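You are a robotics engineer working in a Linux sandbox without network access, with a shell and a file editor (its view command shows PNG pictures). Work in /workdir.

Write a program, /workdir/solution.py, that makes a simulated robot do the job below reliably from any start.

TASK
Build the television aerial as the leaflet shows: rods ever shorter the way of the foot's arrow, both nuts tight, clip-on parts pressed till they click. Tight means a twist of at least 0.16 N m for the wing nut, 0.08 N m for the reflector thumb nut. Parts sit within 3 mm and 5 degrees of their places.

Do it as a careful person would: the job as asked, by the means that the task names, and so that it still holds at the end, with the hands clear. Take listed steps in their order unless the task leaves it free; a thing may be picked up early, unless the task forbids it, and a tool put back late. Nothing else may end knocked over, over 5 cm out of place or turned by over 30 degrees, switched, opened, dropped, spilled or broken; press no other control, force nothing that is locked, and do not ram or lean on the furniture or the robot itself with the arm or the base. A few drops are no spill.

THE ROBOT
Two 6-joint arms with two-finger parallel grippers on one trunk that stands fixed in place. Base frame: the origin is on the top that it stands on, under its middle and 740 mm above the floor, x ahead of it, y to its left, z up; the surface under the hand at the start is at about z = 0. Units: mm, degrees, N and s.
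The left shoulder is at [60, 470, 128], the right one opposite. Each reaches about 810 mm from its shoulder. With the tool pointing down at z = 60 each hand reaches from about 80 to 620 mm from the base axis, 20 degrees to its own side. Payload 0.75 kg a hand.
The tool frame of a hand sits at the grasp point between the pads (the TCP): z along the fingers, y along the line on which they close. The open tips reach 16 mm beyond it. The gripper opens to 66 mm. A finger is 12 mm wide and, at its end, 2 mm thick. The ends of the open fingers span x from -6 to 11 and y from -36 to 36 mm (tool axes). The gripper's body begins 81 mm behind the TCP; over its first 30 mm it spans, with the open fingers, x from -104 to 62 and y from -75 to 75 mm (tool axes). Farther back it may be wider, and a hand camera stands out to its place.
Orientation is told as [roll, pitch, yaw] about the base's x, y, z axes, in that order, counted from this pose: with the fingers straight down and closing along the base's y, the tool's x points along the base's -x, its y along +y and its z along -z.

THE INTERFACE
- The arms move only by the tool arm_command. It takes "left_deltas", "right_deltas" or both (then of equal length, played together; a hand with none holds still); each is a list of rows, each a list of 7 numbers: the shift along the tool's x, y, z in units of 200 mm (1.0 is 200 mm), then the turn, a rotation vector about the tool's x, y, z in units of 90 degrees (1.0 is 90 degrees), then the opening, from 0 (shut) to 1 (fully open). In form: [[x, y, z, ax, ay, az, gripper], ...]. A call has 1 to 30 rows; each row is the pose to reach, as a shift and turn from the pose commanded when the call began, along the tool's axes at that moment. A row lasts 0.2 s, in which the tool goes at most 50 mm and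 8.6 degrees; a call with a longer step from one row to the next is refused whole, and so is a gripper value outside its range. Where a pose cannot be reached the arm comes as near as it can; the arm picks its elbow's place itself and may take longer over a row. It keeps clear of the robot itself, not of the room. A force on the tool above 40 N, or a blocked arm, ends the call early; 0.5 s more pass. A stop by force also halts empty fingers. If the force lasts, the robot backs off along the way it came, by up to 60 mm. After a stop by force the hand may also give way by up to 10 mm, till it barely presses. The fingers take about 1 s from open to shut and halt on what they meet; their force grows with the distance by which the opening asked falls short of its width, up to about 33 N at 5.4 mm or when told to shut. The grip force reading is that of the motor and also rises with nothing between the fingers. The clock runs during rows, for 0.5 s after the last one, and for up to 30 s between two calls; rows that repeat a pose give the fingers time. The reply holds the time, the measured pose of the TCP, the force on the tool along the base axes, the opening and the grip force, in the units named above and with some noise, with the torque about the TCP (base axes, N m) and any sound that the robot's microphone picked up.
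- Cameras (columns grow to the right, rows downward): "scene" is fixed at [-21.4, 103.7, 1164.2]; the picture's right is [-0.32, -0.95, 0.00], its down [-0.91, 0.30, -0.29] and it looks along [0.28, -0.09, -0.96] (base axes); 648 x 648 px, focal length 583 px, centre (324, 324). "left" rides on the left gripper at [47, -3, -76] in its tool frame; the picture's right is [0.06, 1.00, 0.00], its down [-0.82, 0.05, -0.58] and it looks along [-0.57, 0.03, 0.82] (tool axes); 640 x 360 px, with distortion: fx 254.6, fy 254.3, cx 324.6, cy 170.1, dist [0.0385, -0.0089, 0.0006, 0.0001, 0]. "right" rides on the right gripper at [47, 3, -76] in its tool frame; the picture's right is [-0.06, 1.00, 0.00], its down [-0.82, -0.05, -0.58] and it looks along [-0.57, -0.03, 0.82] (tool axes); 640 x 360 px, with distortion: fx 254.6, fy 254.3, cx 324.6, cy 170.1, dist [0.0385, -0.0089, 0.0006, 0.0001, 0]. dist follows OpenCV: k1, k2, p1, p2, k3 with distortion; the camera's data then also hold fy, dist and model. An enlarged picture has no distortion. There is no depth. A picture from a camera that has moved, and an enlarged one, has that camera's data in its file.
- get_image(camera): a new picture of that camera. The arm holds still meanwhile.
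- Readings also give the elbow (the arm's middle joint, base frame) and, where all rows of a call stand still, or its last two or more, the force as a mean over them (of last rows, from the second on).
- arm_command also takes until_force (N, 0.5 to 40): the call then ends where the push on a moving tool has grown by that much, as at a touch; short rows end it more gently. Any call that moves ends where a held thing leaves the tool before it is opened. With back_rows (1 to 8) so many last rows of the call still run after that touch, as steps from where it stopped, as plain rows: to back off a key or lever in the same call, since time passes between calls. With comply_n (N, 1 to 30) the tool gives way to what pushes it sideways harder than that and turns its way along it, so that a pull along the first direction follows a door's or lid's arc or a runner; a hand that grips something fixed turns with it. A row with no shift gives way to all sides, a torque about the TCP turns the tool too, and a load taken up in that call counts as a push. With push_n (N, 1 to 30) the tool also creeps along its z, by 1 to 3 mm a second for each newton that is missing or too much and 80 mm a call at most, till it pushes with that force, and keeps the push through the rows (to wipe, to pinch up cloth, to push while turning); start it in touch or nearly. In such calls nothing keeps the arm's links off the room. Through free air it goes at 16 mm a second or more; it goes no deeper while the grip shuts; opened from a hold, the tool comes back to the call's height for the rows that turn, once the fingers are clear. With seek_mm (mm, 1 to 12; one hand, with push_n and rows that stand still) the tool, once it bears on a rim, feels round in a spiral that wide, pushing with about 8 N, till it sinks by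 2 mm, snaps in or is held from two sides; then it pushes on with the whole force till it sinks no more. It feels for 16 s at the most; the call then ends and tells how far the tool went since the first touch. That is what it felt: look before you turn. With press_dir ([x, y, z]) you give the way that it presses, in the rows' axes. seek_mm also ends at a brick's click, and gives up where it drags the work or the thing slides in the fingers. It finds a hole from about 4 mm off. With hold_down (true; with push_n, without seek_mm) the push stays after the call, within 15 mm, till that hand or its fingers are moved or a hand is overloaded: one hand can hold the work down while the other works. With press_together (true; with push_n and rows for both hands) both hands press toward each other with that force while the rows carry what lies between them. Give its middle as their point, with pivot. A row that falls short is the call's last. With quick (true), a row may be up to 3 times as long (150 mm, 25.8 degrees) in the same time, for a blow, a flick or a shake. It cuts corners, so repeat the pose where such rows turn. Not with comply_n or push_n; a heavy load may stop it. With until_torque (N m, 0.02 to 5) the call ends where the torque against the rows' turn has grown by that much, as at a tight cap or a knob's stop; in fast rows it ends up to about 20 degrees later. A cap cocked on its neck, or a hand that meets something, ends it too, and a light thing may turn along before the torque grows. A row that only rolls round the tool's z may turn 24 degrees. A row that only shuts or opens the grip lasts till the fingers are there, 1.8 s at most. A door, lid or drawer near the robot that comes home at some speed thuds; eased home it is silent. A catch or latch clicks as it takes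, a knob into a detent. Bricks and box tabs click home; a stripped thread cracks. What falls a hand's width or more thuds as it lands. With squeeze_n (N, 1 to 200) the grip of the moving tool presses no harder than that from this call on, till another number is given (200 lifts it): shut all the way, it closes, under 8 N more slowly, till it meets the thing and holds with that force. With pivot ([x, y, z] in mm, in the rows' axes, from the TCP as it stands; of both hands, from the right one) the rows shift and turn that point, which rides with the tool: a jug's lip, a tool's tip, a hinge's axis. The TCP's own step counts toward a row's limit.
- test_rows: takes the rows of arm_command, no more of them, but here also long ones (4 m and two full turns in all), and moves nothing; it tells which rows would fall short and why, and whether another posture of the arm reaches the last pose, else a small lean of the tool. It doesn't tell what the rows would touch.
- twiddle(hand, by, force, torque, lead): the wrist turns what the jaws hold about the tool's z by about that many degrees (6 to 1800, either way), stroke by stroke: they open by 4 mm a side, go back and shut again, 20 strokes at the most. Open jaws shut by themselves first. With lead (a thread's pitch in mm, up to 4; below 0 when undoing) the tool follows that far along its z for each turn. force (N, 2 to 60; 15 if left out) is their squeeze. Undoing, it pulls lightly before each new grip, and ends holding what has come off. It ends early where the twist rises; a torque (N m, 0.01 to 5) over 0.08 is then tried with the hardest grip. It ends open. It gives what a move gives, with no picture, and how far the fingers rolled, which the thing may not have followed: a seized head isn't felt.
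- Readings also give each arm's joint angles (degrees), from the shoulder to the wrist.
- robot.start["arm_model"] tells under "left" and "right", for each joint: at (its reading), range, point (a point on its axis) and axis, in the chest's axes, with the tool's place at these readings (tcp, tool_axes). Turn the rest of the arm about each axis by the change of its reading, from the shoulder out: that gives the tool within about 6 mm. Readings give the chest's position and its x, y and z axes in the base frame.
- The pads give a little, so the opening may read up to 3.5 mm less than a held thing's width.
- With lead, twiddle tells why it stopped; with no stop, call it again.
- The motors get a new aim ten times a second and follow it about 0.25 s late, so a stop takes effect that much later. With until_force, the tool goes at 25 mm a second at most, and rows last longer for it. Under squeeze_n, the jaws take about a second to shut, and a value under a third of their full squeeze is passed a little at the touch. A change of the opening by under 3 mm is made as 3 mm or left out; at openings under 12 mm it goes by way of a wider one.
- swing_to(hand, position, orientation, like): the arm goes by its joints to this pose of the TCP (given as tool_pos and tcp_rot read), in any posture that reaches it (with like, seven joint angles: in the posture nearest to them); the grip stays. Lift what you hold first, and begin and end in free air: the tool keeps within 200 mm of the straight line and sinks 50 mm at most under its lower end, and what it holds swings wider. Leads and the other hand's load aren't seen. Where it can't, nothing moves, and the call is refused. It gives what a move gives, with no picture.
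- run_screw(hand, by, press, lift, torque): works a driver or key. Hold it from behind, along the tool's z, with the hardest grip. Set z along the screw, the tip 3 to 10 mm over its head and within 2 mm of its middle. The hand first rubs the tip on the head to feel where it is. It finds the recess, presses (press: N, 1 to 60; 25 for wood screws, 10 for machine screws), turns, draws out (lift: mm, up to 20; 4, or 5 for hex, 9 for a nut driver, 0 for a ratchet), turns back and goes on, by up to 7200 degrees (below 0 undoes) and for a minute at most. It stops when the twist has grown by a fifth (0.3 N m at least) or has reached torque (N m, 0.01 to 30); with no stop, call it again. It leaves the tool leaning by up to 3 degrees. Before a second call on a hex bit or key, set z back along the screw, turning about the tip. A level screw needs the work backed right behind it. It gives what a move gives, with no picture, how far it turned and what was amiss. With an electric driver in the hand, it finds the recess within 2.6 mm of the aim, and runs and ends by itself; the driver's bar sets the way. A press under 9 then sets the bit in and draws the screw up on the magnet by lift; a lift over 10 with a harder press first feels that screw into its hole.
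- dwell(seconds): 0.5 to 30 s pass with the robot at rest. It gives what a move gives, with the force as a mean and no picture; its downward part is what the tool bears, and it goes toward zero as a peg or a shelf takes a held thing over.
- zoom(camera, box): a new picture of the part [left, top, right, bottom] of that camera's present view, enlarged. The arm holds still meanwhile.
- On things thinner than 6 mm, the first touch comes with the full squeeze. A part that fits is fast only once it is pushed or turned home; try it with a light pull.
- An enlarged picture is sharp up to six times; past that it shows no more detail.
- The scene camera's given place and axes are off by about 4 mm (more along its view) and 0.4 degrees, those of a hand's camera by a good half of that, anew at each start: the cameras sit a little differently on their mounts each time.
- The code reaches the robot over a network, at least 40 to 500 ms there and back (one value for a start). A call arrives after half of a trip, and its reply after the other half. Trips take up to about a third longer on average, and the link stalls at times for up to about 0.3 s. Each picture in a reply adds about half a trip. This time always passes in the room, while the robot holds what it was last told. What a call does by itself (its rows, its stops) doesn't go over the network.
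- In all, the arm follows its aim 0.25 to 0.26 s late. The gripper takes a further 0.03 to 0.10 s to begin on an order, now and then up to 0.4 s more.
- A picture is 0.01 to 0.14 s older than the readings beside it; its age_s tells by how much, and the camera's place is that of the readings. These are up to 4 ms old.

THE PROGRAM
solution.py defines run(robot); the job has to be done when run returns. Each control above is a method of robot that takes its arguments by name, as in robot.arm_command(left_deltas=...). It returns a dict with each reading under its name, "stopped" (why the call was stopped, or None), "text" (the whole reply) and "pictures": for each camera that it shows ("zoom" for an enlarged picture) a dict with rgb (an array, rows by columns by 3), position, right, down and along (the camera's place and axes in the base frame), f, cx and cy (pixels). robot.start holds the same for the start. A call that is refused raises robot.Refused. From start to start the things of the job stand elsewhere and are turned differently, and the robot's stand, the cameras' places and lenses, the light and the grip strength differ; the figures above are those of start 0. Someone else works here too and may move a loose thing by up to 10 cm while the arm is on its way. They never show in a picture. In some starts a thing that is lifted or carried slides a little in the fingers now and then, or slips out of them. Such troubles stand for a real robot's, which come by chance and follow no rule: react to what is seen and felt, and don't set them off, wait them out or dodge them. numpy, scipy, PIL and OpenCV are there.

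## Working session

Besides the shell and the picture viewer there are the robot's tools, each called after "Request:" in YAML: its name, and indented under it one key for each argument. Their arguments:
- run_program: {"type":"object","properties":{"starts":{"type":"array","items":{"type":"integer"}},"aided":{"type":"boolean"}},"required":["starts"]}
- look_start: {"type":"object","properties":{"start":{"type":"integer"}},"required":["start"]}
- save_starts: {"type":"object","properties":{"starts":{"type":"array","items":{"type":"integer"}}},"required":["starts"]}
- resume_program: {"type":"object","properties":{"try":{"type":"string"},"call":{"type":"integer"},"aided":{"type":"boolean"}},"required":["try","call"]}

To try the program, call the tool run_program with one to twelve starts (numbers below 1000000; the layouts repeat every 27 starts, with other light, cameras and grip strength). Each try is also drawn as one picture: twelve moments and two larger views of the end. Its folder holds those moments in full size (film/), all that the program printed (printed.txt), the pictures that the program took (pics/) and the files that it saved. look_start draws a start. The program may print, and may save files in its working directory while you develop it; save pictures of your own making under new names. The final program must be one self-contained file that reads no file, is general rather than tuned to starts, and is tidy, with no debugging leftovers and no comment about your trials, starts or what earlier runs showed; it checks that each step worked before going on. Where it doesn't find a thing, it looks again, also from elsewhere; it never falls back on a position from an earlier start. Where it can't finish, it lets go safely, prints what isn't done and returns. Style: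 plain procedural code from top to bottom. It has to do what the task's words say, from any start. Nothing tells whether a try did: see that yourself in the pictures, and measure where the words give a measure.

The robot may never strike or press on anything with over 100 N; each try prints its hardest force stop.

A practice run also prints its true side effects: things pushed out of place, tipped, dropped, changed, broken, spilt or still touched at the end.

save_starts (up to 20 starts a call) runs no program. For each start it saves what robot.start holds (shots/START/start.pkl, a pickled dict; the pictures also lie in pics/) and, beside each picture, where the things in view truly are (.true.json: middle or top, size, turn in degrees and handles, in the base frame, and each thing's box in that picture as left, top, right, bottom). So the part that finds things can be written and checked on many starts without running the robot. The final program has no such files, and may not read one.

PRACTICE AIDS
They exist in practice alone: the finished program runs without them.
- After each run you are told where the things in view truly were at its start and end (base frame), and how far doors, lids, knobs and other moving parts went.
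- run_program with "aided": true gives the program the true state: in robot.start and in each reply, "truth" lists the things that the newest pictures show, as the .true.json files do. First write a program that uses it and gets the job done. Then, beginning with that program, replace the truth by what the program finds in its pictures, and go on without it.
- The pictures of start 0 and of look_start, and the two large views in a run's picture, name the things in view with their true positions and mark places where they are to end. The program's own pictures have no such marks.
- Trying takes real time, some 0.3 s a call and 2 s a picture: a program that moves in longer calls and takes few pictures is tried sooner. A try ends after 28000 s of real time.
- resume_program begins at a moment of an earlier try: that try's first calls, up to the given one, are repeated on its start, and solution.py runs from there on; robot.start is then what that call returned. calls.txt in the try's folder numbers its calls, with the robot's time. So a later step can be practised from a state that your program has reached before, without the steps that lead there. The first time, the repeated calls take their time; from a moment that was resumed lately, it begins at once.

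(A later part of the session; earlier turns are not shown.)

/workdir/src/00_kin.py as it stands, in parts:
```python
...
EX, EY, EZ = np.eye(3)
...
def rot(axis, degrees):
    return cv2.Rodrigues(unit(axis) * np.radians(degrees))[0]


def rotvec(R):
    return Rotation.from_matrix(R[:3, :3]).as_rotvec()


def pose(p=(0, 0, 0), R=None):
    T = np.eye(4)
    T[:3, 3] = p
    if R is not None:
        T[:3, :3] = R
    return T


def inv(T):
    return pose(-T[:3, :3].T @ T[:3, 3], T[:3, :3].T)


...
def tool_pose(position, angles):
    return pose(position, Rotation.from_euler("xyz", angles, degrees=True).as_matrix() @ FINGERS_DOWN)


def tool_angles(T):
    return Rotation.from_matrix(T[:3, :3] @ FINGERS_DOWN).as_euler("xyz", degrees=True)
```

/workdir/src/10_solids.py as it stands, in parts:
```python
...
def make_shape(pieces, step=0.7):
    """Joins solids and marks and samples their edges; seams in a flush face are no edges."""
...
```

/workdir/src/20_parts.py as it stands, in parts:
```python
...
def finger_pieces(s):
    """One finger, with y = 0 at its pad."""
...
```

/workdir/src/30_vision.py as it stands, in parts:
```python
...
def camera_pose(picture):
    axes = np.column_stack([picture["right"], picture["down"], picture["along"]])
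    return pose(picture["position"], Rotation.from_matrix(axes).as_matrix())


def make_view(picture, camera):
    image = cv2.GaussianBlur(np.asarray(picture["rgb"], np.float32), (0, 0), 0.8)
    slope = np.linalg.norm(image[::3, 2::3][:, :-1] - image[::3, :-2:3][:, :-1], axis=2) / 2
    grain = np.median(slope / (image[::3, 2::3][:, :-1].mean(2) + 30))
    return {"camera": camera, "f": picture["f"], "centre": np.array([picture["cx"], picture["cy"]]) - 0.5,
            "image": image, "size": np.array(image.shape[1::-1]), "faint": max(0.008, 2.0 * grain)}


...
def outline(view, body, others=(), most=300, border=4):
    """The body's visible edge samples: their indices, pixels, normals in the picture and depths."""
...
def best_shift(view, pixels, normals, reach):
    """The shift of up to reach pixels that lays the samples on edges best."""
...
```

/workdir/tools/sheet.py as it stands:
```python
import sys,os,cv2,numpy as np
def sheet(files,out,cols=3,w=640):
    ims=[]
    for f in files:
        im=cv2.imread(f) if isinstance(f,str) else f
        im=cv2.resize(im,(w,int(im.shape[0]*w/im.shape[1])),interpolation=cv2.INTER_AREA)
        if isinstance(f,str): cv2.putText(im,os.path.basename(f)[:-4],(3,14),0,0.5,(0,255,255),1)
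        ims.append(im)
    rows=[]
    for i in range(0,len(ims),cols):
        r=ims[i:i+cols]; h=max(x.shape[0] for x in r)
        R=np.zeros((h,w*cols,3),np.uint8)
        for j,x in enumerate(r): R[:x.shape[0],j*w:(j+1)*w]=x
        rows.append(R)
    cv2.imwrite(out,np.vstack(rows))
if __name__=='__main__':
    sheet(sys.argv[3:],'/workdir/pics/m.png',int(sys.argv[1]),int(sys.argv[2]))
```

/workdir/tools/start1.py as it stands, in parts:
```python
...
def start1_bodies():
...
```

```bash
cd /workdir && cat src/30_vision.py && cat tools/dev.py && cat tools/start1.py && cat solution.py
```

```text
# ---------------------------------------------------------------- seeing: fit the edges of known shapes to pictures
# A body is a dict with a pose "T" and a "shape"; a camera is a dict with a pose "T".

def camera_pose(picture):
    axes = np.column_stack([picture["right"], picture["down"], picture["along"]])
    return pose(picture["position"], Rotation.from_matrix(axes).as_matrix())


def make_view(picture, camera):
    image = cv2.GaussianBlur(np.asarray(picture["rgb"], np.float32), (0, 0), 0.8)
    slope = np.linalg.norm(image[::3, 2::3][:, :-1] - image[::3, :-2:3][:, :-1], axis=2) / 2
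    grain = np.median(slope / (image[::3, 2::3][:, :-1].mean(2) + 30))
    return {"camera": camera, "f": picture["f"], "centre": np.array([picture["cx"], picture["cy"]]) - 0.5,
            "image": image, "size": np.array(image.shape[1::-1]), "faint": max(0.008, 2.0 * grain)}


def project(view, points):
    """Pixels of points that are given in the camera's frame."""
    return view["centre"] + view["f"] * points[..., :2] / np.maximum(points[..., 2:], 1e-3)


def hidden(points, eye, body, grow):
    """Which of the points (room frame) the body hides from the eye."""
    back = inv(body["T"])
    points, eye, shape = apply(back, points), apply(back, eye), body["shape"]
    rays = points - eye
    share = np.clip((shape["centre"] - eye) @ rays.T / np.sum(rays * rays, 1), 0, 1)
    near = np.linalg.norm(eye + share[:, None] * rays - shape["centre"], axis=1) < shape["radius"] + grow + 1
    out = np.zeros(len(points), bool)
    if near.any():
        normals, offsets = shape["planes"][:, :3].astype(np.float32), (shape["planes"][:, 3] + grow).astype(np.float32)
        start = points[near].astype(np.float32) @ normals.T - offsets
        fall = start - (normals @ eye.astype(np.float32) - offsets)
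        cross = start / np.where(np.abs(fall) < 1e-6, np.float32(1e-6), fall)
        enter = np.maximum.reduceat(np.where(fall >= 0, cross, np.float32(0)), shape["first"], axis=1)
        leave = np.minimum.reduceat(np.where(fall < 0, cross, np.float32(1)), shape["first"], axis=1)
        out[near] = np.any(np.minimum(leave, 1) > np.maximum(enter, 0), axis=1)
    return out


def outline(view, body, others=(), most=300, border=4):
    """The body's visible edge samples: their indices, pixels, normals in the picture and depths."""
    shape = body["shape"]
    M = inv(view["camera"]["T"]) @ body["T"]
    eye = inv(M)[:3, 3]
    rays = eye - shape["points"]
    fa, fb = np.einsum("ij,ij->i", rays, shape["na"]) > 0, np.einsum("ij,ij->i", rays, shape["nb"]) > 0
    index = np.flatnonzero(np.where(shape["smooth"], fa != fb, fa | fb))
    local = apply(M, shape["points"][index])
    pixels = project(view, local)
    tangents = project(view, local + 0.1 * shape["along"][index] @ M[:3, :3].T) - pixels
    length = np.linalg.norm(tangents, axis=1)
    keep = (local[:, 2] > 20) & np.all((pixels > border) & (pixels < view["size"] - 1 - border), 1)
    keep = np.flatnonzero(keep & (length * local[:, 2] > 0.025 * view["f"]))
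    keep = keep[::1 + len(keep) // (2 * most)]
    points, eye = apply(body["T"], shape["points"][index[keep]]), view["camera"]["T"][:3, 3]
    free = ~hidden(points, eye, body, -0.06)
    for other in others:
        if other is not body and free.any():
            free[free] = ~hidden(points[free], eye, other, other.get("halo", -0.3))
    keep = keep[free]
    keep = keep[np.unique(np.linspace(0, len(keep) - 1, min(most, len(keep))).astype(int))]
    normals = tangents[keep, ::-1] * [1, -1] / length[keep, None]
    return index[keep], pixels[keep], normals, local[keep, 2]


def edges_across(view, pixels, normals, reach):
    """The four strongest edges along each normal: their offsets and strengths (0 to 1)."""
    steps = np.arange(-reach - 2, reach + 3, dtype=np.float32)
    aside = np.array([-2.5, 0, 2.5])[None, :, None, None] * (normals[:, ::-1] * [1, -1])[:, None, None, :]
    grid = pixels[:, None, None, :] + aside + steps[None, None, :, None] * normals[:, None, None, :]
    profile = cv2.remap(view["image"], grid.reshape(-1, len(steps), 2).astype(np.float32), None, cv2.INTER_LINEAR,
                        borderMode=cv2.BORDER_REPLICATE).reshape(len(pixels), 3, len(steps), 3).mean(1)
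    slope = np.linalg.norm(profile[:, 2:] - profile[:, :-2], axis=2) / 2
    before, here, after = slope[:, :-2], slope[:, 1:-1], slope[:, 2:]
    contrast = np.where((here >= before) & (here > after), here / (profile[:, 2:-2].mean(2) + 30), 0)
    offsets = steps[2:-2] + (after - before) / np.maximum(2 * (2 * here - before - after), 1e-6)
    best = np.argsort(-contrast, axis=1)[:, :4]
    contrast = np.take_along_axis(contrast, best, 1)
    strength = contrast ** 2 / (contrast ** 2 + (2 * view["faint"]) ** 2)
    return np.take_along_axis(offsets, best, 1), strength * (0.5 + 0.5 * contrast / (contrast[:, :1] + 1e-6))


def edge_maps(view, shrink):
    """For eight directions, how near each pixel of the shrunk picture is to an edge with that normal."""
    if ("edges", shrink) not in view:
        image = cv2.resize(view["image"], None, fx=1 / shrink, fy=1 / shrink, interpolation=cv2.INTER_AREA)
        level = 8 * (cv2.blur(image, (3, 3)).mean(2) + 30)
        gx, gy = cv2.Sobel(image, cv2.CV_32F, 1, 0), cv2.Sobel(image, cv2.CV_32F, 0, 1)
        c, s = (gx * gx - gy * gy).sum(2) / level ** 2, 2 * (gx * gy).sum(2) / level ** 2
        power = np.hypot(c, s) + 1e-9
        strength = power / (power + (2.5 * view["faint"] * shrink ** 0.5) ** 2)
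        strength *= power / cv2.dilate(power, np.ones((3, 3)))
        maps = []
        for angle in np.arange(8) * np.pi / 4:
            response = strength * np.maximum((c * float(np.cos(angle)) + s * float(np.sin(angle))) / power, 0) ** 2
            near = np.maximum(response, 0.8 * cv2.dilate(response, np.ones((3, 3))))
            maps.append(np.maximum(near, 0.45 * cv2.dilate(response, np.ones((5, 5)))))
        view["edges", shrink] = np.array(maps, np.float32)
    return view["edges", shrink]


def slide_scores(maps, layers, pixels, reach):
    """The mean of the maps under the pixels, for every shift of up to reach pixels."""
    total = np.zeros((2 * reach + 1, 2 * reach + 1), np.float32)
    height, width = maps.shape[1:]
    for layer, (u, v) in zip(layers.tolist(), np.round(pixels).astype(int).tolist()):
        u0, v0, u1, v1 = max(u - reach, 0), max(v - reach, 0), min(u + reach + 1, width), min(v + reach + 1, height)
        if u1 > u0 and v1 > v0:
            total[v0 - v + reach:v1 - v + reach, u0 - u + reach:u1 - u + reach] += maps[layer, v0:v1, u0:u1]
    return total / max(len(pixels), 1)


def directions(normals):
    return np.round(np.arctan2(normals[:, 1], normals[:, 0]) * 8 / np.pi).astype(int) % 8


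def best_shift(view, pixels, normals, reach):
    """The shift of up to reach pixels that lays the samples on edges best."""
    shrink = 2 if reach < 40 else 3 if reach < 90 else 4
    small = int(reach / shrink) + 1
    scores = slide_scores(edge_maps(view, shrink), directions(normals), (pixels + 0.5) / shrink - 0.5, small)
    steps = np.arange(-small, small + 1)
    scores -= 0.06 * np.hypot(*np.meshgrid(steps, steps)) / small
    v, u = np.unravel_index(np.argmax(scores), scores.shape)
    return np.array([steps[u], steps[v]]) * shrink


def cross_matrix(v):
    return np.array([[0, -v[2], v[1]], [v[2], 0, -v[0]], [-v[1], v[0], 0]])


def tie(a, b, mm, degrees, relative=None):
    """What is known beforehand: b stays at its pose relative to a (or to the room) within so much."""
    if relative is None:
        relative = b["T"].copy() if a is None else inv(a["T"]) @ b["T"]
    return a, b, relative, 1 / np.concatenate([np.broadcast_to(mm, 3), np.radians(np.broadcast_to(degrees, 3))])


def solve_poses(matches, ties, free, blur):
    """One Gauss-Newton step on the free poses; edges count by how near they are, on the scale blur."""
    slot = {id(node): slice(6 * i, 6 * i + 6) for i, node in enumerate(free)}
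    H, g = 1e-9 * np.eye(6 * len(free)), np.zeros(6 * len(free))

    def add(terms, residual, weight):
        terms = [(slot[id(node)], J) for node, J in terms if id(node) in slot]
        for rows, J in terms:
            g[rows] += J.T @ (weight * residual)
            for columns, K in terms:
                H[rows, columns] += J.T @ (weight[:, None] * K)

    for m in matches:
        view, body, normals = m["view"], m["body"], m["normals"]
        M = inv(view["camera"]["T"]) @ body["T"]
        local = apply(M, m["points"])
        scale = view["f"] / local[:, 2]
        miss = np.sum(project(view, local) * normals, 1)[:, None] - m["at"]
        sigma = np.hypot(0.6, 0.08 * scale)
        off = miss if m["guide"] is None else m["guide"][:, None] - m["at"]
        odds = m["strength"] * np.exp(-0.5 * (off / np.maximum(sigma, blur * m["reach"])[:, None]) ** 2)
        residual = np.sum(odds * miss, 1) / (odds.sum(1) + 1e-9)
        m.update(guide=None, weight=odds.sum(1) / (odds.sum(1) + 0.15), residual=residual, sigma=sigma)
        G = scale[:, None] * np.column_stack([normals, -np.sum(normals * local[:, :2], 1) / local[:, 2]])
        B = G @ M[:3, :3]
        weight = m["weight"] / (9 * np.maximum(sigma, 0.5 * blur * m["reach"]) ** 2)
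        add([(body, np.hstack([B, np.cross(m["points"], B)])), (view["camera"], np.hstack([-G, np.cross(G, local)]))],
            residual, weight)
        m["terms"] = (B, G, local, weight)
    for a, b, relative, stiffness in ties:
        error = inv(relative if a is None else a["T"] @ relative) @ b["T"]
        back = inv(relative)
        R = back[:3, :3]
        lever = np.block([[R, cross_matrix(back[:3, 3]) @ R], [np.zeros((3, 3)), R]])
        add([(b, np.eye(6)), (a, -lever)], np.concatenate([error[:3, 3], rotvec(error)]), stiffness ** 2)
    step = -np.linalg.solve(H, g)
    for node in free:
        d = step[slot[id(node)]]
        node["T"] = node["T"] @ pose(d[:3], cv2.Rodrigues(d[3:])[0])
    return H


def fit(views, bodies, free, ties, others=(), search=0.0, rounds=(10, 5, 3), most=300):
    """Moves the free bodies and cameras till the bodies' edges lie on the pictures' edges.

    With search (mm), each body is first slid over each picture by up to that much.
    Notes in each body which share of its edges was "matched", out of how many "seen"."""
    others = list(others) + [b for b in bodies if not any(b is o for o in others)]
    for turn, reach in enumerate(rounds):
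        matches = []
        for view, body in itertools.product(views, bodies):
            index, pixels, normals, depths = outline(view, body, others, most)
            if len(index) < 8:
                continue
            if search and turn == 0:
                pixels = pixels + best_shift(view, pixels, normals, search * view["f"] / np.median(depths))
            offsets, strength = edges_across(view, pixels, normals, reach)
            guide = np.sum(pixels * normals, 1)
            matches.append({"view": view, "body": body, "points": body["shape"]["points"][index], "index": index,
                            "normals": normals, "at": guide[:, None] + offsets, "strength": strength,
                            "guide": guide, "reach": reach})
        for blur in (0.5, 0.4, 0.3, 0.2):
            information = solve_poses(matches, ties, free, blur)
    for body in bodies:
        weights = np.concatenate([m["weight"] for m in matches if m["body"] is body] + [[]])
        body["seen"], body["matched"] = len(weights), np.mean(weights > 0.5) if len(weights) else 0.0
    return information, matches

import sys,os,json,pickle,glob,time
sys.path.insert(0,'/workdir/tools')
from sheet import sheet
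DIMS=json.load(open('/workdir/dims.json')) if os.path.exists('/workdir/dims.json') else {}
USED={}
def P(name,v):
    v=DIMS.get(name,v); USED[name]=v; return v
for _f in sorted(glob.glob('/workdir/src/*.py')): exec(compile(open(_f).read(),_f,'exec'))
np.set_printoptions(precision=2,suppress=True,linewidth=200)
def draw(view,bodies,others=(),gamma=0.7,most=1500):
    im=(255*(np.clip(view['image'][...,::-1],0,255)/255.)**gamma).astype(np.uint8).copy()
    for b in bodies:
        i,px,n,d=outline(view,b,list(bodies)+list(others),most)
        for u,v in np.round(px).astype(int): im[v,u]=(255,0,255)
    return im
from dev import *
def pieces(n): return rod_pieces(n) if n in RODS else PIECES[n]()
def start1_bodies():
    B={}
    def put(n,c,yaw,R=None):
        sh=make_shape(pieces(n)); R=rot(EZ,yaw)@(np.eye(3) if R is None else R)
        B[n]={'name':n,'make':lambda:pieces(n),'shape':sh,'T':pose(np.array(c)-R@sh['centre'],R)}
    put('board',(340,30,10),-90);put('foot',(365,30,28),-90);put('boom',(205,20,20.25),-90);put('clamp',(113,-293,5.5),-138);put('reflector',(388,418,58),-86)
    put('balun',(400,285,23.5),-90);put('mast',(168,307,18),142,rot(EX,83));put('wing nut',(213,-397,15),169,rot(EX,90))
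    for c,y in (('red',-330),('orange',-225),('yellow',-400),('green',-295),('blue',-365),('white',-260)): put(c,(385,y,20.5),-90)
    put('thumb nut',(273,-269,15),37);put('dipole',(360,350,26),-90);put('lid',(315,285,13),-90);put('cap',(508,296,16.5),-93)
    return B
import itertools
import cv2
import numpy as np
from scipy.spatial.transform import Rotation

# ---------------------------------------------------------------- poses (4 x 4, mm)

EX, EY, EZ = np.eye(3)


def unit(v):
    v = np.asarray(v, float)
    return v / max(np.linalg.norm(v), 1e-12)


def rot(axis, degrees):
    return cv2.Rodrigues(unit(axis) * np.radians(degrees))[0]


def rotvec(R):
    return Rotation.from_matrix(R[:3, :3]).as_rotvec()


def pose(p=(0, 0, 0), R=None):
    T = np.eye(4)
    T[:3, 3] = p
    if R is not None:
        T[:3, :3] = R
    return T


def inv(T):
    return pose(-T[:3, :3].T @ T[:3, 3], T[:3, :3].T)


def apply(T, points):
    return np.asarray(points, float) @ T[:3, :3].T + T[:3, 3]


def shifted(T, v):
    return pose(v) @ T


def frame(p, y, z):
    """The pose at p with this z axis and a y axis as near to y as can be."""
    z = unit(z)
    x = unit(np.cross(y, z))
    return pose(p, np.column_stack([x, np.cross(z, x), z]))


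def gap(A, B):
    """Distance (mm) and angle (degrees) between two poses."""
    cosine = (np.trace(A[:3, :3].T @ B[:3, :3]) - 1) / 2
    return np.linalg.norm(A[:3, 3] - B[:3, 3]), np.degrees(np.arccos(np.clip(cosine, -1, 1)))


def between(A, B, t):
    turn = cv2.Rodrigues(t * rotvec(A[:3, :3].T @ B[:3, :3]))[0]
    return pose(A[:3, 3] + t * (B[:3, 3] - A[:3, 3]), A[:3, :3] @ turn)


# ---------------------------------------------------------------- arm kinematics

HANDS = ("left", "right")
OTHER = {"left": "right", "right": "left"}
SIDE = {"left": -1, "right": 1}
SHOULDER = {"left": np.array([60.0, 470.0, 127.8]), "right": np.array([60.0, -470.0, 127.8])}
UPPER_ARM, FOREARM, WRIST_TO_TCP = np.array([60.0, 0.0, 300.0]), 300.0, 199.8
JOINT_RANGE = np.array([[-175, 175], [-104, 70], [2, 178], [-175, 175], [-105, 126], [-175, 175]], float)
FINGERS_DOWN = np.diag([-1.0, 1.0, -1.0])


def links(hand, q):
    """The frames after each of the six joints, and last the tool's."""
    s = SIDE[hand]
    steps = ((SHOULDER[hand], EZ * s), ((0, 0, 0), EY), (UPPER_ARM, EY), (EZ * FOREARM, EZ * s),
             ((0, 0, 0), EY), ((0, 0, 0), EZ * s))
    T, out = np.eye(4), []
    for (offset, axis), angle in zip(steps, q):
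        T = T @ pose(offset, rot(axis, angle))
        out.append(T)
    return out + [T @ pose(EZ * WRIST_TO_TCP)]


def postures(hand, T, margin=4.0):
    """The elbow-up joint angles that put the tool at T, clear of the joints' ends."""
    s = SIDE[hand]
    w = T[:3, 3] - WRIST_TO_TCP * T[:3, 2] - SHOULDER[hand]
    upper, reach = np.linalg.norm(UPPER_ARM), np.linalg.norm(w)
    if not 120 < reach < upper + FOREARM - 4 or np.hypot(w[0], w[1]) < 60:
        return []
    crank = np.degrees(np.arctan2(UPPER_ARM[0], UPPER_ARM[2]))
    bend = np.degrees(np.arccos((reach ** 2 - upper ** 2 - FOREARM ** 2) / (2 * upper * FOREARM)))
    rise = np.degrees(np.arccos((reach ** 2 + upper ** 2 - FOREARM ** 2) / (2 * upper * reach)))
    azimuth = np.degrees(np.arctan2(w[1], w[0]))
    q2 = np.degrees(np.arctan2(np.hypot(w[0], w[1]), w[2])) - rise - crank
    q3 = bend + crank
    W = (rot(EZ, azimuth) @ rot(EY, q2 + q3)).T @ T[:3, :3]
    out = []
    for flip in (1, -1):
        q5 = flip * np.degrees(np.arccos(np.clip(W[2, 2], -1, 1)))
        q4 = np.degrees(np.arctan2(flip * W[1, 2], flip * W[0, 2]))
        q6 = np.degrees(np.arctan2(flip * W[2, 1], -flip * W[2, 0]))
        q = np.array([s * azimuth, q2, q3, s * q4, q5, s * q6])
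        if np.all(q > JOINT_RANGE[:, 0] + margin) and np.all(q < JOINT_RANGE[:, 1] - margin):
            out.append(q)
    return out


def tool_pose(position, angles):
    return pose(position, Rotation.from_euler("xyz", angles, degrees=True).as_matrix() @ FINGERS_DOWN)


def tool_angles(T):
    return Rotation.from_matrix(T[:3, :3] @ FINGERS_DOWN).as_euler("xyz", degrees=True)

import time,os,pickle
def run(robot):
    log=[]; R={}
    h='right'
    def keep(r): R.update({k:v for k,v in r.items() if k!='pictures'}); return r
    def sw(h,T):
        q=postures(h,T)[0]
        return keep(robot.swing_to(hand=h,position=T[:3,3].tolist(),orientation=tool_angles(T).tolist(),like=[q[0],q[1],0,q[2],q[3],q[4],q[5]]))
    def shot(tag,cmd):
        g=robot.zoom(camera=h,box=[140,0,500,202])
        log.append(dict(hand=h,tag=tag,cmd=cmd,reply=dict(R),pic=g['pictures']['zoom']))
    def mv(cmd,T,n=1,hold=0):
        rows=[]
        for i in range(n):
            D=inv(cmd)@between(cmd,T,(i+1)/n); rows.append([*(D[:3,3]/200),*(rotvec(D)/(np.pi/2)),1.0])
        r=keep(robot.arm_command(**{h+'_deltas':rows+rows[-1:]*hold}))
        return r
    cmd=tool_pose([370,-300,90],[0,0,0]); sw(h,shifted(cmd,[0,0,80])); sw(h,cmd); shot('start',cmd)
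    keep(robot.dwell(seconds=1)); shot('dwell',cmd)
    for ax in (EX,EY,EZ):
        for d in (1,1,1,2,5,-1,-1,-1,-2,-5):
            T=shifted(cmd,ax*d); r=mv(cmd,T); cmd=T; shot('step',cmd)
    print(r.keys(), list(r['pictures']))
    for ax in (EX,EY,EZ):
        for d in (1,1,3,-1,-1,-3):
            T=pose(cmd[:3,3],rot(ax,d)@cmd[:3,:3]); mv(cmd,T); cmd=T; shot('turn',cmd)
    for d in ([20,0,0],[-40,0,0],[20,20,0],[0,-40,0],[0,20,30],[0,0,-30]):
        T=shifted(cmd,d); mv(cmd,T,2); cmd=T; shot('big',cmd)
        keep(robot.dwell(seconds=1)); shot('dwell',cmd)
    # press on the board with shut fingers
    T=shifted(cmd,[-60,150,0]); mv(cmd,T,5); cmd=T
    keep(robot.arm_command(right_deltas=[[0,0,0,0,0,0,0]]))
    r=keep(robot.arm_command(right_deltas=[[0,0,d/200,0,0,0,0] for d in range(10,101,10)],until_force=4)); print(r['text'])
    r=keep(robot.arm_command(right_deltas=[[0,0,0,0,0,0,0]]*8,push_n=20)); print(r['text'][:900])
    pickle.dump(log,open('survey.pkl','wb'))
```

View /workdir/start0/pics/000_scene.png

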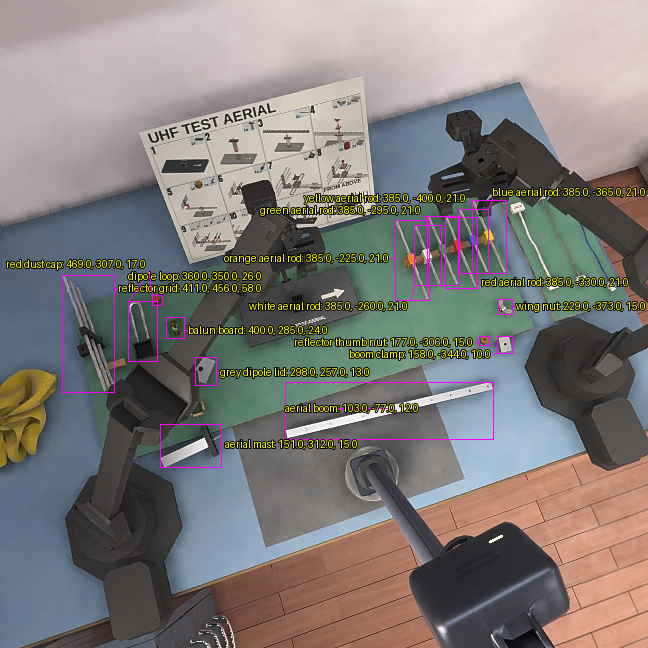

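```bash
cd /workdir && cat tools/fit005.py && cat /tmp/k.py; ls pics runs/*; cat runs/006_start1/printed.txt; cat runs/006_start1/calls.txt | head -30
```

```text
import sys; sys.path.insert(0,'/workdir/tools')
from start1 import *
from ba import *
B=start1_bodies(); BB=list(B.values())
fing=[make_shape(finger_pieces(s)) for s in(1,-1)]
D=pickle.load(open('runs/004_start1/tiles.pkl','rb')); C=pickle.load(open('runs/004_start1/close.pkl','rb'))
scam={'T':camera_pose(D['scene'])}
SV=[make_view(p,scam) for p in D['tiles']]
ties=[tie(None,scam,6,0.5)]
fit(SV,[B[n] for n in('foot','boom','lid','dipole','red','orange','balun')],[scam],ties,search=20)
SV=[make_view(p,scam) for p in C]+SV[::2]
L=pickle.load(open('runs/005_start1/survey.pkl','rb'))[:64]
st=[]
for l in L:
    if l['tag']=='wide':
        h=l['hand']; r=l['reply']; T=tool_pose(r[h+'_tool_pos'],r[h+'_tcp_rot']); cam={'T':camera_pose(l['pic'])}
        st.append(dict(cam=cam,read=cam['T'].copy(),views=[],hand=h,reply=r,mount=inv(T)@cam['T']))
    p=l['pic']; s=st[-1]
    # paint the fingers out by treating them as occluders that ride with the camera
    v=make_view(p,s['cam']); s['views'].append(v); v['tag']=l['tag']; v['st']=s
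import dev
_outline=dev.outline
def outl(view,body,others=(),most=300,border=4):
    others=list(others)
    if 'st' in view:
        T=view['camera']['T']@inv(view['st']['mount'])
        others+=[{'T':T@pose(EY*s*33),'shape':f,'halo':2.5} for s,f in zip((1,-1),fing)]
    return _outline(view,body,others,most,border)
dev.outline=outl
for s in st:
    v=s['views'][0]; res=[]
    for roll in(-4,-2,0,2,4):
        s['cam']['T']=s['read']@pose(R=rot(EZ,roll))
        O=[outl(v,b,BB,60) for b in BB]; px=np.vstack([o[1] for o in O]); n=np.vstack([o[2] for o in O])
        sh=best_shift(v,px,n,35); s['cam']['T']=s['cam']['T']@pose(R=rot(EY,-np.degrees(sh[0]/300))@rot(EX,np.degrees(sh[1]/300)))
        fit([v],BB,[s['cam']],[tie(None,s['cam'],15,5)],rounds=(14,10,6,3),most=80)
        res.append((sum(b['matched']*b['seen'] for b in BB)/sum(b['seen'] for b in BB),s['cam']['T'].copy()))
    m,s['cam']['T']=max(res,key=lambda r:r[0])
    ties.append(tie(None,s['cam'],15,5))
    print(s['hand'],round(m,2),end='; ')
for n,b in B.items(): ties.append(tie(None,b,*(((.4,.4,.05),(.02,.02,.1)) if n in('board','foot') else ((.4,.4,.4),(.2,.2,.3)) if n not in('mast','wing nut') else (.6,3))))
V=SV+[v for s in st for v in s['views']]; free=[scam]+[s['cam'] for s in st]+BB
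fit(V,free=free,bodies=BB,ties=ties,rounds=(12,8,6,4,3))
print({n:round(b['matched'],2) for n,b in B.items()})
out=[]
for s in st:
    T=s['cam']['T']@inv(s['mount']); R=s['read']@inv(s['mount'])
    print(s['hand'],np.array(s['reply'][s['hand']+'_joint angles']),(T[:3,3]-R[:3,3]),np.degrees(rotvec(T@inv(R))),np.degrees(rotvec(inv(R)@T)))
    out.append((s['hand'],s['reply'],s['cam']['T'],s['mount']))
pickle.dump(out,open('/workdir/cal005.pkl','wb'))
ims=[dev.draw(v,BB) for v in V[len(SV):] if v['tag']!='wide']
pickle.dump(([v['tag'] for v in V[len(SV):] if v['tag']!='wide'],ims),open('/tmp/ims.pkl','wb'))
import sys; sys.path.insert(0,'/workdir/tools')
from dev import *
from scipy.optimize import least_squares
C=pickle.load(open('cal005.pkl','rb'))
for h in HANDS:
    S=[c for c in C if c[0]==h]
    def res(x,full=False):
        o=[]
        for _,r,cam,mount in S:
            q=np.delete(r[h+'_joint angles'],2); Tr=tool_pose(r[h+'_tool_pos'],r[h+'_tcp_rot']); q=min(postures(h,Tr,-2),key=lambda p:np.abs(p-q).sum())
            L=links(h,q); tau=np.array([0,np.hypot(*(L[4][:2,3]-L[0][:2,3]))/500,np.hypot(*(L[4][:2,3]-L[2][:2,3]))/500,0,0,0])
            T=links(h,q+x[:6]+tau*np.r_[0,x[12:14],0,0,0])[-1]@mount@pose(x[6:9],cv2.Rodrigues(np.radians(x[9:12]))[0])
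            E=inv(T)@cam; o.append(np.r_[E[:3,3],np.degrees(rotvec(E))*4])
        return np.array(o) if full else np.r_[np.ravel(o),x[:6]/3,x[6:9]/2,x[9:12]/.2,x[12:]/1]
    s=least_squares(res,np.zeros(14)); print(h,s.x); print(res(s.x,True)/[1,1,1,4,4,4])
pics:
m.png
m0.png
m1.png

runs/002_start1:
calls.txt
film
film.png
pics
printed.txt
solution.py

runs/003_start1:
calls.txt
film
film.png
pics
printed.txt
solution.py
survey.pkl

runs/004_start0:
calls.txt
close.pkl
film
film.png
pics
printed.txt
solution.py
tiles.pkl

runs/004_start1:
calls.txt
close.pkl
film
film.png
pics
printed.txt
solution.py
tiles.pkl

runs/004_start2:
calls.txt
close.pkl
film
film.png
pics
printed.txt
solution.py
tiles.pkl

runs/004_start3:
calls.txt
close.pkl
film
film.png
pics
printed.txt
solution.py
tiles.pkl

runs/005_start1:
calls.txt
film
film.png
pics
printed.txt
solution.py
survey.pkl

runs/006_start1:
calls.txt
film
film.png
pics
printed.txt
solution.py
survey.pkl
dict_keys(['stopped', 'text', 'clock', 'left_tool_pos', 'left_tcp_rot', 'left_wrist_force', 'left_ft_torque', 'left_grip_width', 'left_gripper_force', 'left_joint angles', 'left_elbow', 'right_tool_pos', 'right_tcp_rot', 'right_wrist_force', 'right_ft_torque', 'right_grip_width', 'right_gripper_force', 'right_joint angles', 'right_elbow', "right joints allow a turn about the tool's z of", 'chest position', 'chest axes', 'pictures']) []
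clock: 84.0
left_tool_pos: [330.2, 122.3, 221.4]
left_tcp_rot: [0.6, 0.8, -0.2]
left_wrist_force: [-0.6, 0.0, 0.2]
left_ft_torque: [-0.02, 0.0, 0.02]
left_grip_width: 66.1
left_gripper_force: 0.1
left_joint angles: [52.1, 17.0, 0.0, 68.4, 0.3, 95.6, 51.8]
left_elbow: [149.1, 356.1, 397.1]
right_tool_pos: [308.6, -151.7, 23.9]
right_tcp_rot: [-0.6, 0.4, 0.0]
right_wrist_force: [-0.3, -0.9, -0.2]
right_ft_torque: [0.09, -0.01, -0.03]
right_grip_width: 0.0
right_gripper_force: 25.7
right_joint angles: [52.0, 19.7, 0.0, 104.1, 0.0, 57.0, 52.0]
right_elbow: [157.0, -346.0, 390.0]
right joints allow a turn about the tool's z of: [120.0, -220.0]
chest position: [0.1, 0.1, 127.9]
chest axes: [[1.0, 0.0, 0.0], [0.0, 1.0, 0.0], [0.0, 0.0, 1.0]]
stopped in row 8 (right hand): the force on the tool changed by as much as was asked; the commanded pose now lies on the row's line, as far along as the tool got
clock: 86.5
left_tool_pos: [330.2, 122.3, 221.4]
left_tcp_rot: [0.6, 0.8, -0.2]
left_wrist_force: [-0.3, 0.8, -0.1]
left_mean force: [-0.01, -0.1, 0.05]
left_ft_torque: [-0.01, 0.01, -0.02]
left_grip_width: 66.1
left_gripper_force: 0.0
left_joint angles: [52.1, 17.0, 0.0, 68.4, 0.3, 95.6, 51.8]
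left_elbow: [149.1, 356.1, 397.1]
right_tool_pos: [308.7, -151.6, 23.9]
right_tcp_rot: [-0.2, 0.1, 0.0]
right_wrist_force: [-5.8, -7.0, 17.4]
right_mean force: [-4.91, -6.45, 18.89]
right_ft_torque: [0.02, 0.16, -0.01]
right_grip_width: 0.0
right_gripper_force: 26.0
right_joint angles: [52.0, 19.4, 0.0, 104.5, 0.0, 56.2, 52.0]
right_elbow: [155.9, -346.9, 390.8]
right joints allow a turn about the tool's z of: [120.0, -220.0]
chest position: [0.1, 0.1, 127.9]
chest axes: [[1.0, 0.0, 0.0002], [0.0, 1.0, -0.0001], [-0.0002, 0.0001, 1.0]]
1 1.5 s swing_to
2 2.6 s swing_to
3 2.8 s zoom
4 4.5 s dwell
5 4.7 s zoom
6 5.6 s arm_command
7 5.8 s zoom
8 6.7 s arm_command
9 6.9 s zoom
10 7.8 s arm_command
11 8.0 s zoom
12 8.9 s arm_command
13 9.1 s zoom
14 10.1 s arm_command
15 10.2 s zoom
16 11.2 s arm_command
17 11.3 s zoom
18 12.2 s arm_command
19 12.4 s zoom
20 13.3 s arm_command
21 13.5 s zoom
22 14.4 s arm_command
23 14.6 s zoom
24 15.6 s arm_command
25 15.7 s zoom
26 16.6 s arm_command
27 16.8 s zoom
28 17.7 s arm_command
29 17.9 s zoom
30 18.8 s arm_command
```

```bash
cd /workdir && cat > /tmp/a6.py <<'E'
import sys; sys.path.insert(0,'/workdir/tools')
from start1 import *
B=start1_bodies(); BB=[B[n] for n in list(RODS)+['board']]
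L=pickle.load(open('runs/006_start1/survey.pkl','rb'))
fing=[make_shape(finger_pieces(s)) for s in(1,-1)]
h='right'; prev=None
corr=np.eye(4)
for k,l in enumerate(L):
    r=l['reply']; T=tool_pose(r[h+'_tool_pos'],r[h+'_tcp_rot']); read=camera_pose(l['pic']); mount=inv(T)@read
    cam={'T':read@corr}; v=make_view(l['pic'],cam)
    if k==0:
        res=[]
        for roll in(-4,-2,0,2,4):
            cam['T']=read@pose(R=rot(EZ,roll))
            O=[outline(v,b,BB,60) for b in BB]; px=np.vstack([o[1] for o in O]); n=np.vstack([o[2] for o in O])
            sh=best_shift(v,px,n,45); cam['T']=cam['T']@pose(R=rot(EY,-np.degrees(sh[0]/v['f']))@rot(EX,np.degrees(sh[1]/v['f'])))
            fit([v],BB,[cam],[tie(None,cam,15,5)],rounds=(14,10,6,3),most=80)
            res.append((sum(b['matched']*b['seen'] for b in BB)/sum(b['seen'] for b in BB),cam['T'].copy()))
        m,cam['T']=max(res,key=lambda r:r[0])
    fit([v],BB,[cam],[tie(None,cam,15,5)],rounds=(10,6,3,3),most=150)
    m=sum(b['matched']*b['seen'] for b in BB)/sum(b['seen'] for b in BB)
    corr=inv(read)@cam['T']; true=cam['T']@inv(mount); c=l['cmd']
    print(k,l['tag'].ljust(5),round(m,2),'cmd',c[:3,3],tool_angles(c),'read-cmd',T[:3,3]-c[:3,3],np.degrees(rotvec(T@inv(c))),'true-read',true[:3,3]-T[:3,3],np.degrees(rotvec(true@inv(T))), np.array(r[h+'_wrist_force']))
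E
python /tmp/a6.py
```

```text
0 start 0.75 cmd [ 370. -300.   90.] [0. 0. 0.] read-cmd [-1.3  0.  -0.8] [-0.2  0.5  0.1] true-read [-0.18  1.8  -2.32] [ 1.08 -2.08  0.37] [0.6 1.1 2. ]
1 dwell 0.74 cmd [ 370. -300.   90.] [0. 0. 0.] read-cmd [-1.4 -0.2 -1.7] [-0.2  0.5  0.1] true-read [-0.31  1.8  -2.36] [ 1.08 -2.15  0.36] [-0.1  0.   1.2]
2 step  0.74 cmd [ 371. -300.   90.] [0. 0. 0.] read-cmd [-2.5 -0.3 -1.9] [-0.2  0.6  0.1] true-read [-0.3   1.8  -2.41] [ 1.1  -2.17  0.38] [-0.1  0.2  1.7]
3 step  0.74 cmd [ 372. -300.   90.] [0. 0. 0.] read-cmd [-3.2 -1.2 -3.5] [-0.4  0.8  0.1] true-read [-0.12  1.9  -2.45] [ 1.06 -2.08  0.36] [-1.8 -1.2  0.8]
4 step  0.73 cmd [ 373. -300.   90.] [0. 0. 0.] read-cmd [-4.2 -1.2 -3.5] [-0.4  0.8  0.1] true-read [-0.14  1.91 -2.49] [ 1.06 -2.09  0.37] [-2.5 -2.1 -0.4]
5 step  0.73 cmd [ 375. -300.   90.] [0. 0. 0.] read-cmd [-5.6 -1.3 -4.3] [-0.4  0.9  0.1] true-read [-0.33  1.93 -2.41] [ 1.02 -2.18  0.35] [-3.  -1.4 -1.2]
6 step  0.76 cmd [ 380. -300.   90.] [0. 0. 0.] read-cmd [-5.3 -1.7 -4.2] [-0.4  0.9  0.1] true-read [-0.02  1.85 -2.53] [ 1.04 -2.08  0.37] [-3.2 -1.8  0. ]
7 step  0.76 cmd [ 379. -300.   90.] [0. 0. 0.] read-cmd [-4.1 -1.6 -4.2] [-0.4  0.9  0.1] true-read [-0.01  1.86 -2.54] [ 1.06 -2.11  0.37] [-2.6 -0.8 -1.4]
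8 step  0.76 cmd [ 378. -300.   90.] [0. 0. 0.] read-cmd [-3.  -1.6 -4.1] [-0.4  0.9  0.1] true-read [-0.01  1.91 -2.51] [ 1.04 -2.09  0.38] [-1.1  0.1  0.8]
9 step  0.77 cmd [ 377. -300.   90.] [0. 0. 0.] read-cmd [-2.  -1.6 -4.1] [-0.4  0.9  0.1] true-read [-0.01  1.88 -2.53] [ 1.05 -2.09  0.38] [ 0.7 -0.1 -0.1]
10 step  0.77 cmd [ 375. -300.   90.] [0. 0. 0.] read-cmd [-0.2 -1.1 -4.1] [-0.4  0.9  0.1] true-read [-0.27  1.92 -2.38] [ 1.05 -2.05  0.34] [ 1.9  1.6 -0.3]
11 step  0.71 cmd [ 370. -300.   90.] [0. 0. 0.] read-cmd [-1.1 -1.6 -9. ] [-0.8   1.5   0.01] true-read [-0.27  2.14 -2.26] [ 1.06 -2.12  0.36] [ 4.8  2.7 -0.1]
12 step  0.71 cmd [ 370. -299.   90.] [0. 0. 0.] read-cmd [-1.8 -1.6 -8.9] [-0.8   1.5   0.01] true-read [-0.24  1.83 -2.13] [ 1.09 -2.07  0.38] [ 4.1  2.4 -0.9]
13 step  0.73 cmd [ 370. -298.   90.] [0. 0. 0.] read-cmd [-2.2 -1.8 -9.1] [-0.8   1.5   0.01] true-read [-0.11  2.09 -2.19] [ 1.05 -2.12  0.35] [ 3.2  2.6 -1.4]
14 step  0.7 cmd [ 370. -297.   90.] [0. 0. 0.] read-cmd [-2.5 -2.5 -9. ] [-0.8   1.5   0.01] true-read [-0.15  2.04 -2.19] [ 1.09 -2.1   0.36] [ 2.4  1.2 -0.7]
15 step  0.71 cmd [ 370. -295.   90.] [0. 0. 0.] read-cmd [-2.9 -4.1 -8.7] [-0.8   1.5   0.01] true-read [-0.24  1.84 -2.4 ] [ 1.08 -2.19  0.34] [ 0.5 -0.4 -1.8]
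16 step  0.7 cmd [ 370. -290.   90.] [0. 0. 0.] read-cmd [-3.6 -4.  -7. ] [-0.6   1.2   0.11] true-read [-0.29  2.23 -2.3 ] [ 1.09 -1.98  0.36] [-2.4 -1.5 -1.3]
17 step  0.7 cmd [ 370. -291.   90.] [0. 0. 0.] read-cmd [-3.4 -2.9 -6.8] [-0.6   1.2   0.11] true-read [-0.28  2.25 -2.33] [ 1.09 -2.    0.36] [-1.7 -0.9 -2.1]
18 step  0.71 cmd [ 370. -292.   90.] [0. 0. 0.] read-cmd [-3.3 -1.8 -6.6] [-0.6   1.2   0.11] true-read [-0.27  2.22 -2.29] [ 1.08 -1.99  0.36] [-1.1 -0.6 -0.3]
19 step  0.71 cmd [ 370. -293.   90.] [0. 0. 0.] read-cmd [-3.2 -0.8 -6.6] [-0.6   1.1   0.11] true-read [-0.37  2.31 -2.23] [ 1.09 -2.02  0.36] [1.  1.3 0. ]
20 step  0.7 cmd [ 370. -295.   90.] [0. 0. 0.] read-cmd [-2.9  0.3 -6.7] [-0.6   1.1   0.11] true-read [-0.11  1.87 -2.41] [ 1.1  -2.01  0.36] [ 0.   0.1 -1.2]
21 step  0.71 cmd [ 370. -300.   90.] [0. 0. 0.] read-cmd [-2.1 -0.2 -8.2] [-0.7   1.4   0.01] true-read [-0.33  1.97 -2.44] [ 1.11 -2.16  0.37] [ 4.8  2.5 -0.5]
22 step  0.71 cmd [ 370. -300.   91.] [0. 0. 0.] read-cmd [-2.1 -0.1 -8.8] [-0.7   1.4   0.01] true-read [-0.4   1.98 -2.4 ] [ 1.08 -2.22  0.36] [ 3.2  1.4 -2. ]
23 step  0.72 cmd [ 370. -300.   92.] [0. 0. 0.] read-cmd [-2.5 -0.4 -8.3] [-0.7   1.3   0.11] true-read [-0.47  1.93 -2.38] [ 1.09 -2.1   0.35] [ 4.   1.9 -2.2]
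24 step  0.72 cmd [ 370. -300.   93.] [0. 0. 0.] read-cmd [-3.  -0.9 -9.3] [-0.8   1.5   0.11] true-read [-0.47  1.97 -2.49] [ 1.12 -2.17  0.39] [ 0.2  1.9 -2. ]
25 step  0.71 cmd [ 370. -300.   95.] [0. 0. 0.] read-cmd [ -4.3  -1.5 -11. ] [-0.9   1.8   0.11] true-read [-0.41  1.85 -2.49] [ 1.04 -2.13  0.34] [ 1.5  1.  -2.5]
26 step  0.72 cmd [ 370. -300.  100.] [0. 0. 0.] read-cmd [ -4.   -1.7 -10.7] [-1.    1.9   0.12] true-read [-0.33  2.02 -2.44] [ 1.06 -2.14  0.34] [ 0.1 -0.6 -2.9]
27 step  0.71 cmd [ 370. -300.   99.] [0. 0. 0.] read-cmd [-3.8 -1.6 -9.3] [-1.    1.8   0.12] true-read [-0.26  1.98 -2.43] [ 1.07 -2.11  0.35] [ 1.3  0.2 -2.5]
28 step  0.71 cmd [ 370. -300.   98.] [0. 0. 0.] read-cmd [-3.2 -1.1 -8.1] [-0.9   1.7   0.11] true-read [-0.28  1.94 -2.27] [ 1.11 -2.13  0.37] [ 1.8  0.2 -0.7]
29 step  0.74 cmd [ 370. -300.   97.] [0. 0. 0.] read-cmd [-2.4 -0.7 -6.9] [-0.8   1.5   0.11] true-read [-0.14  1.73 -2.28] [ 1.13 -2.11  0.36] [ 1.4  1.4 -1. ]
30 step  0.72 cmd [ 370. -300.   95.] [0. 0. 0.] read-cmd [-1.3 -0.3 -4.8] [-0.6   1.1   0.11] true-read [-0.31  2.1  -2.43] [ 1.1  -2.11  0.33] [0.8 1.1 0.9]
31 step  0.74 cmd [ 370. -300.   90.] [0. 0. 0.] read-cmd [ 0.2  0.  -1. ] [-0.3  0.6  0.1] true-read [ 0.    2.09 -1.88] [ 1.08 -2.1   0.37] [1.6 0.4 1.6]
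32 turn  0.74 cmd [ 370. -300.   90.] [1. 0. 0.] read-cmd [-0.8  0.5 -2.8] [-0.9   0.8   0.21] true-read [-0.18  2.12 -2.41] [ 1.03 -2.2   0.33] [ 2.2  1.8 -0.4]
33 turn  0.73 cmd [ 370. -300.   90.] [2. 0. 0.] read-cmd [-0.5 -0.2 -5.6] [-0.8   0.9   0.11] true-read [-0.07  2.04 -2.21] [ 0.92 -2.14  0.3 ] [ 2.5  1.8 -0.6]
34 turn  0.71 cmd [ 370. -300.   90.] [5. 0. 0.] read-cmd [-0.1 -0.5 -7.3] [-0.9   1.2   0.11] true-read [ 0.03  1.48 -2.03] [ 0.78 -2.18  0.17] [ 3.3  2.  -0.2]
35 turn  0.7 cmd [ 370. -300.   90.] [4. 0. 0.] read-cmd [-0.3 -1.8 -8.2] [-0.4  1.  -0.1] true-read [ 0.61  1.66 -2.16] [ 0.89 -2.24  0.22] [ 3.4  1.9 -0.8]
36 turn  0.72 cmd [ 370. -300.   90.] [3. 0. 0.] read-cmd [-2.7 -1.9 -8.2] [-0.6   1.1  -0.29] true-read [-0.17  1.91 -2.24] [ 0.99 -2.19  0.24] [ 0.3 -0.2 -0.7]
37 turn  0.72 cmd [ 370. -300.   90.] [0. 0. 0.] read-cmd [-3.1 -3.1 -4.8] [-0.3  0.9 -0.2] true-read [-0.15  1.9  -2.36] [ 1.08 -2.12  0.32] [-2.7 -2.1  0.1]
38 turn  0.71 cmd [ 370. -300.   90.] [ 0.  1. -0.] read-cmd [-5.  -2.6 -4.6] [-0.5   0.5  -0.19] true-read [-0.4   1.89 -2.19] [ 1.06 -2.21  0.33] [-4.2 -1.8 -0.3]
39 turn  0.71 cmd [ 370. -300.   90.] [ 0.  2. -0.] read-cmd [-4.8 -2.  -5.2] [-0.6   0.8   0.13] true-read [-0.15  1.95 -2.66] [ 1.04 -2.17  0.3 ] [-4.1 -1.5 -1.7]
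40 turn  0.7 cmd [ 370. -300.   90.] [ 0.  5. -0.] read-cmd [-4.  -2.3 -5. ] [-0.5   0.4   0.15] true-read [-0.24  1.74 -2.94] [ 1.02 -2.27  0.25] [-5.1 -1.3  0. ]
41 turn  0.73 cmd [ 370. -300.   90.] [ 0.  4. -0.] read-cmd [-1.8 -1.8 -4.9] [-0.4   0.8   0.03] true-read [-0.43  1.79 -2.86] [ 0.97 -2.23  0.27] [1.1 0.2 0.7]
42 turn  0.72 cmd [ 370. -300.   90.] [ 0.  3. -0.] read-cmd [-1.2 -2.6 -6.8] [-0.5   1.4  -0.07] true-read [ 0.02  2.02 -2.1 ] [ 1.06 -2.29  0.34] [ 3.6  2.3 -0.4]
43 turn  0.72 cmd [ 370. -300.   90.] [0. 0. 0.] read-cmd [-1.  -2.6 -8.8] [-0.5   1.7  -0.19] true-read [-0.26  1.85 -2.25] [ 1.15 -2.06  0.19] [4.3 2.1 0.4]
44 turn  0.69 cmd [ 370. -300.   90.] [0. 0. 1.] read-cmd [-1.4 -2.7 -9.1] [-0.52  1.19 -0.09] true-read [-0.2   2.08 -2.25] [ 1.05 -2.23  0.35] [ 4.7  2.2 -1.2]
45 turn  0.7 cmd [ 370. -300.   90.] [0. 0. 2.] read-cmd [-2.9 -2.8 -8.6] [-0.65  1.48 -0.39] true-read [-0.39  1.97 -2.4 ] [ 1.06 -2.27  0.38] [ 1.5  1.  -1.8]
46 turn  0.73 cmd [ 370. -300.   90.] [0. 0. 5.] read-cmd [-2.4 -2.1 -8.3] [-0.61  1.25 -0.39] true-read [ 0.01  2.06 -2.27] [ 1.03 -1.92  0.3 ] [ 3.9  1.8 -0.9]
47 turn  0.73 cmd [ 370. -300.   90.] [0. 0. 4.] read-cmd [-2.5 -2.1 -8.2] [-0.59  1.26  0.21] true-read [-0.1   1.86 -2.32] [ 1.11 -1.98  0.37] [ 0.2  0.2 -1.7]
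48 turn  0.72 cmd [ 370. -300.   90.] [0. 0. 3.] read-cmd [-2.9 -2.3 -8.1] [-0.67  1.37  0.11] true-read [-0.23  2.18 -2.6 ] [ 1.05 -2.16  0.34] [ 1.1  1.1 -2.3]
49 turn  0.7 cmd [ 370. -300.   90.] [0. 0. 0.] read-cmd [-3.1 -1.8 -8. ] [-0.9   1.3   0.11] true-read [-0.47  2.12 -2.4 ] [ 1.01 -2.14  0.37] [ 1.9  0.9 -2. ]
50 big   0.8 cmd [ 390. -300.   90.] [0. 0. 0.] read-cmd [-3.6 -1.  -5.2] [-0.4  0.9  0.1] true-read [ 0.04  1.88 -2.27] [ 1.04 -1.99  0.35] [-4.  -2.3 -0.8]
51 dwell 0.79 cmd [ 390. -300.   90.] [0. 0. 0.] read-cmd [-3.1 -0.7 -4.9] [-0.4  0.9  0.1] true-read [ 0.3   1.93 -2.21] [ 1.   -1.96  0.33] [-3.2 -1.  -0.5]
52 big   0.59 cmd [ 350. -300.   90.] [0. 0. 0.] read-cmd [-0.1 -0.3 -7.1] [-0.7   1.3   0.01] true-read [-0.08  2.4  -2.06] [ 1.1  -2.09  0.33] [ 4.3  2.8 -0.7]
53 dwell 0.6 cmd [ 350. -300.   90.] [0. 0. 0.] read-cmd [-0.6 -0.3 -7.3] [-0.7   1.3   0.01] true-read [-0.52  2.42 -2.2 ] [ 0.98 -2.25  0.3 ] [ 4.7  1.8 -1. ]
54 big   0.74 cmd [ 370. -280.   90.] [0. 0. 0.] read-cmd [-3.9 -3.  -5.1] [-0.4  0.8  0. ] true-read [-0.43  2.44 -2.1 ] [ 1.17 -1.97  0.34] [-2.5 -1.9 -0.7]
55 dwell 0.75 cmd [ 370. -280.   90.] [0. 0. 0.] read-cmd [-3.5 -2.7 -4.9] [-0.4  0.8  0.1] true-read [-0.33  2.55 -2.03] [ 1.16 -1.96  0.33] [-3.1 -2.4 -0.6]
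56 big   0.7 cmd [ 370. -320.   90.] [0. 0. 0.] read-cmd [-1.6 -0.6 -7.7] [-0.6   1.4   0.01] true-read [ 0.08  1.96 -2.39] [ 0.84 -2.05  0.29] [ 4.2  2.3 -0.8]
57 dwell 0.69 cmd [ 370. -320.   90.] [0. 0. 0.] read-cmd [-1.8 -1.1 -7.5] [-0.6   1.3   0.11] true-read [ 0.16  1.88 -2.19] [ 0.87 -2.02  0.35] [4.9 1.9 0. ]
58 big   0.78 cmd [ 370. -300.  120.] [0. 0. 0.] read-cmd [ -2.6  -4.  -11.6] [-0.9   1.7   0.11] true-read [-0.04  1.93 -2.43] [ 0.93 -2.06  0.34] [ 0.7 -0.3 -3. ]
59 dwell 0.78 cmd [ 370. -300.  120.] [0. 0. 0.] read-cmd [ -2.3  -3.8 -10.8] [-0.9   1.7   0.11] true-read [ 0.13  1.82 -2.4 ] [ 0.96 -2.04  0.31] [ 0.  -0.6 -2.2]
60 big   0.73 cmd [ 370. -300.   90.] [0. 0. 0.] read-cmd [ 0.7 -1.1 -2.2] [-0.2  0.4  0. ] true-read [-0.55  1.99 -2.22] [ 1.07 -2.11  0.38] [1.  0.5 1.5]
61 dwell 0.74 cmd [ 370. -300.   90.] [0. 0. 0.] read-cmd [ 0.6 -1.1 -2.6] [-0.2  0.4  0. ] true-read [-0.4   2.03 -2.34] [ 1.06 -2.06  0.38] [0.5 0.1 2.2]
```

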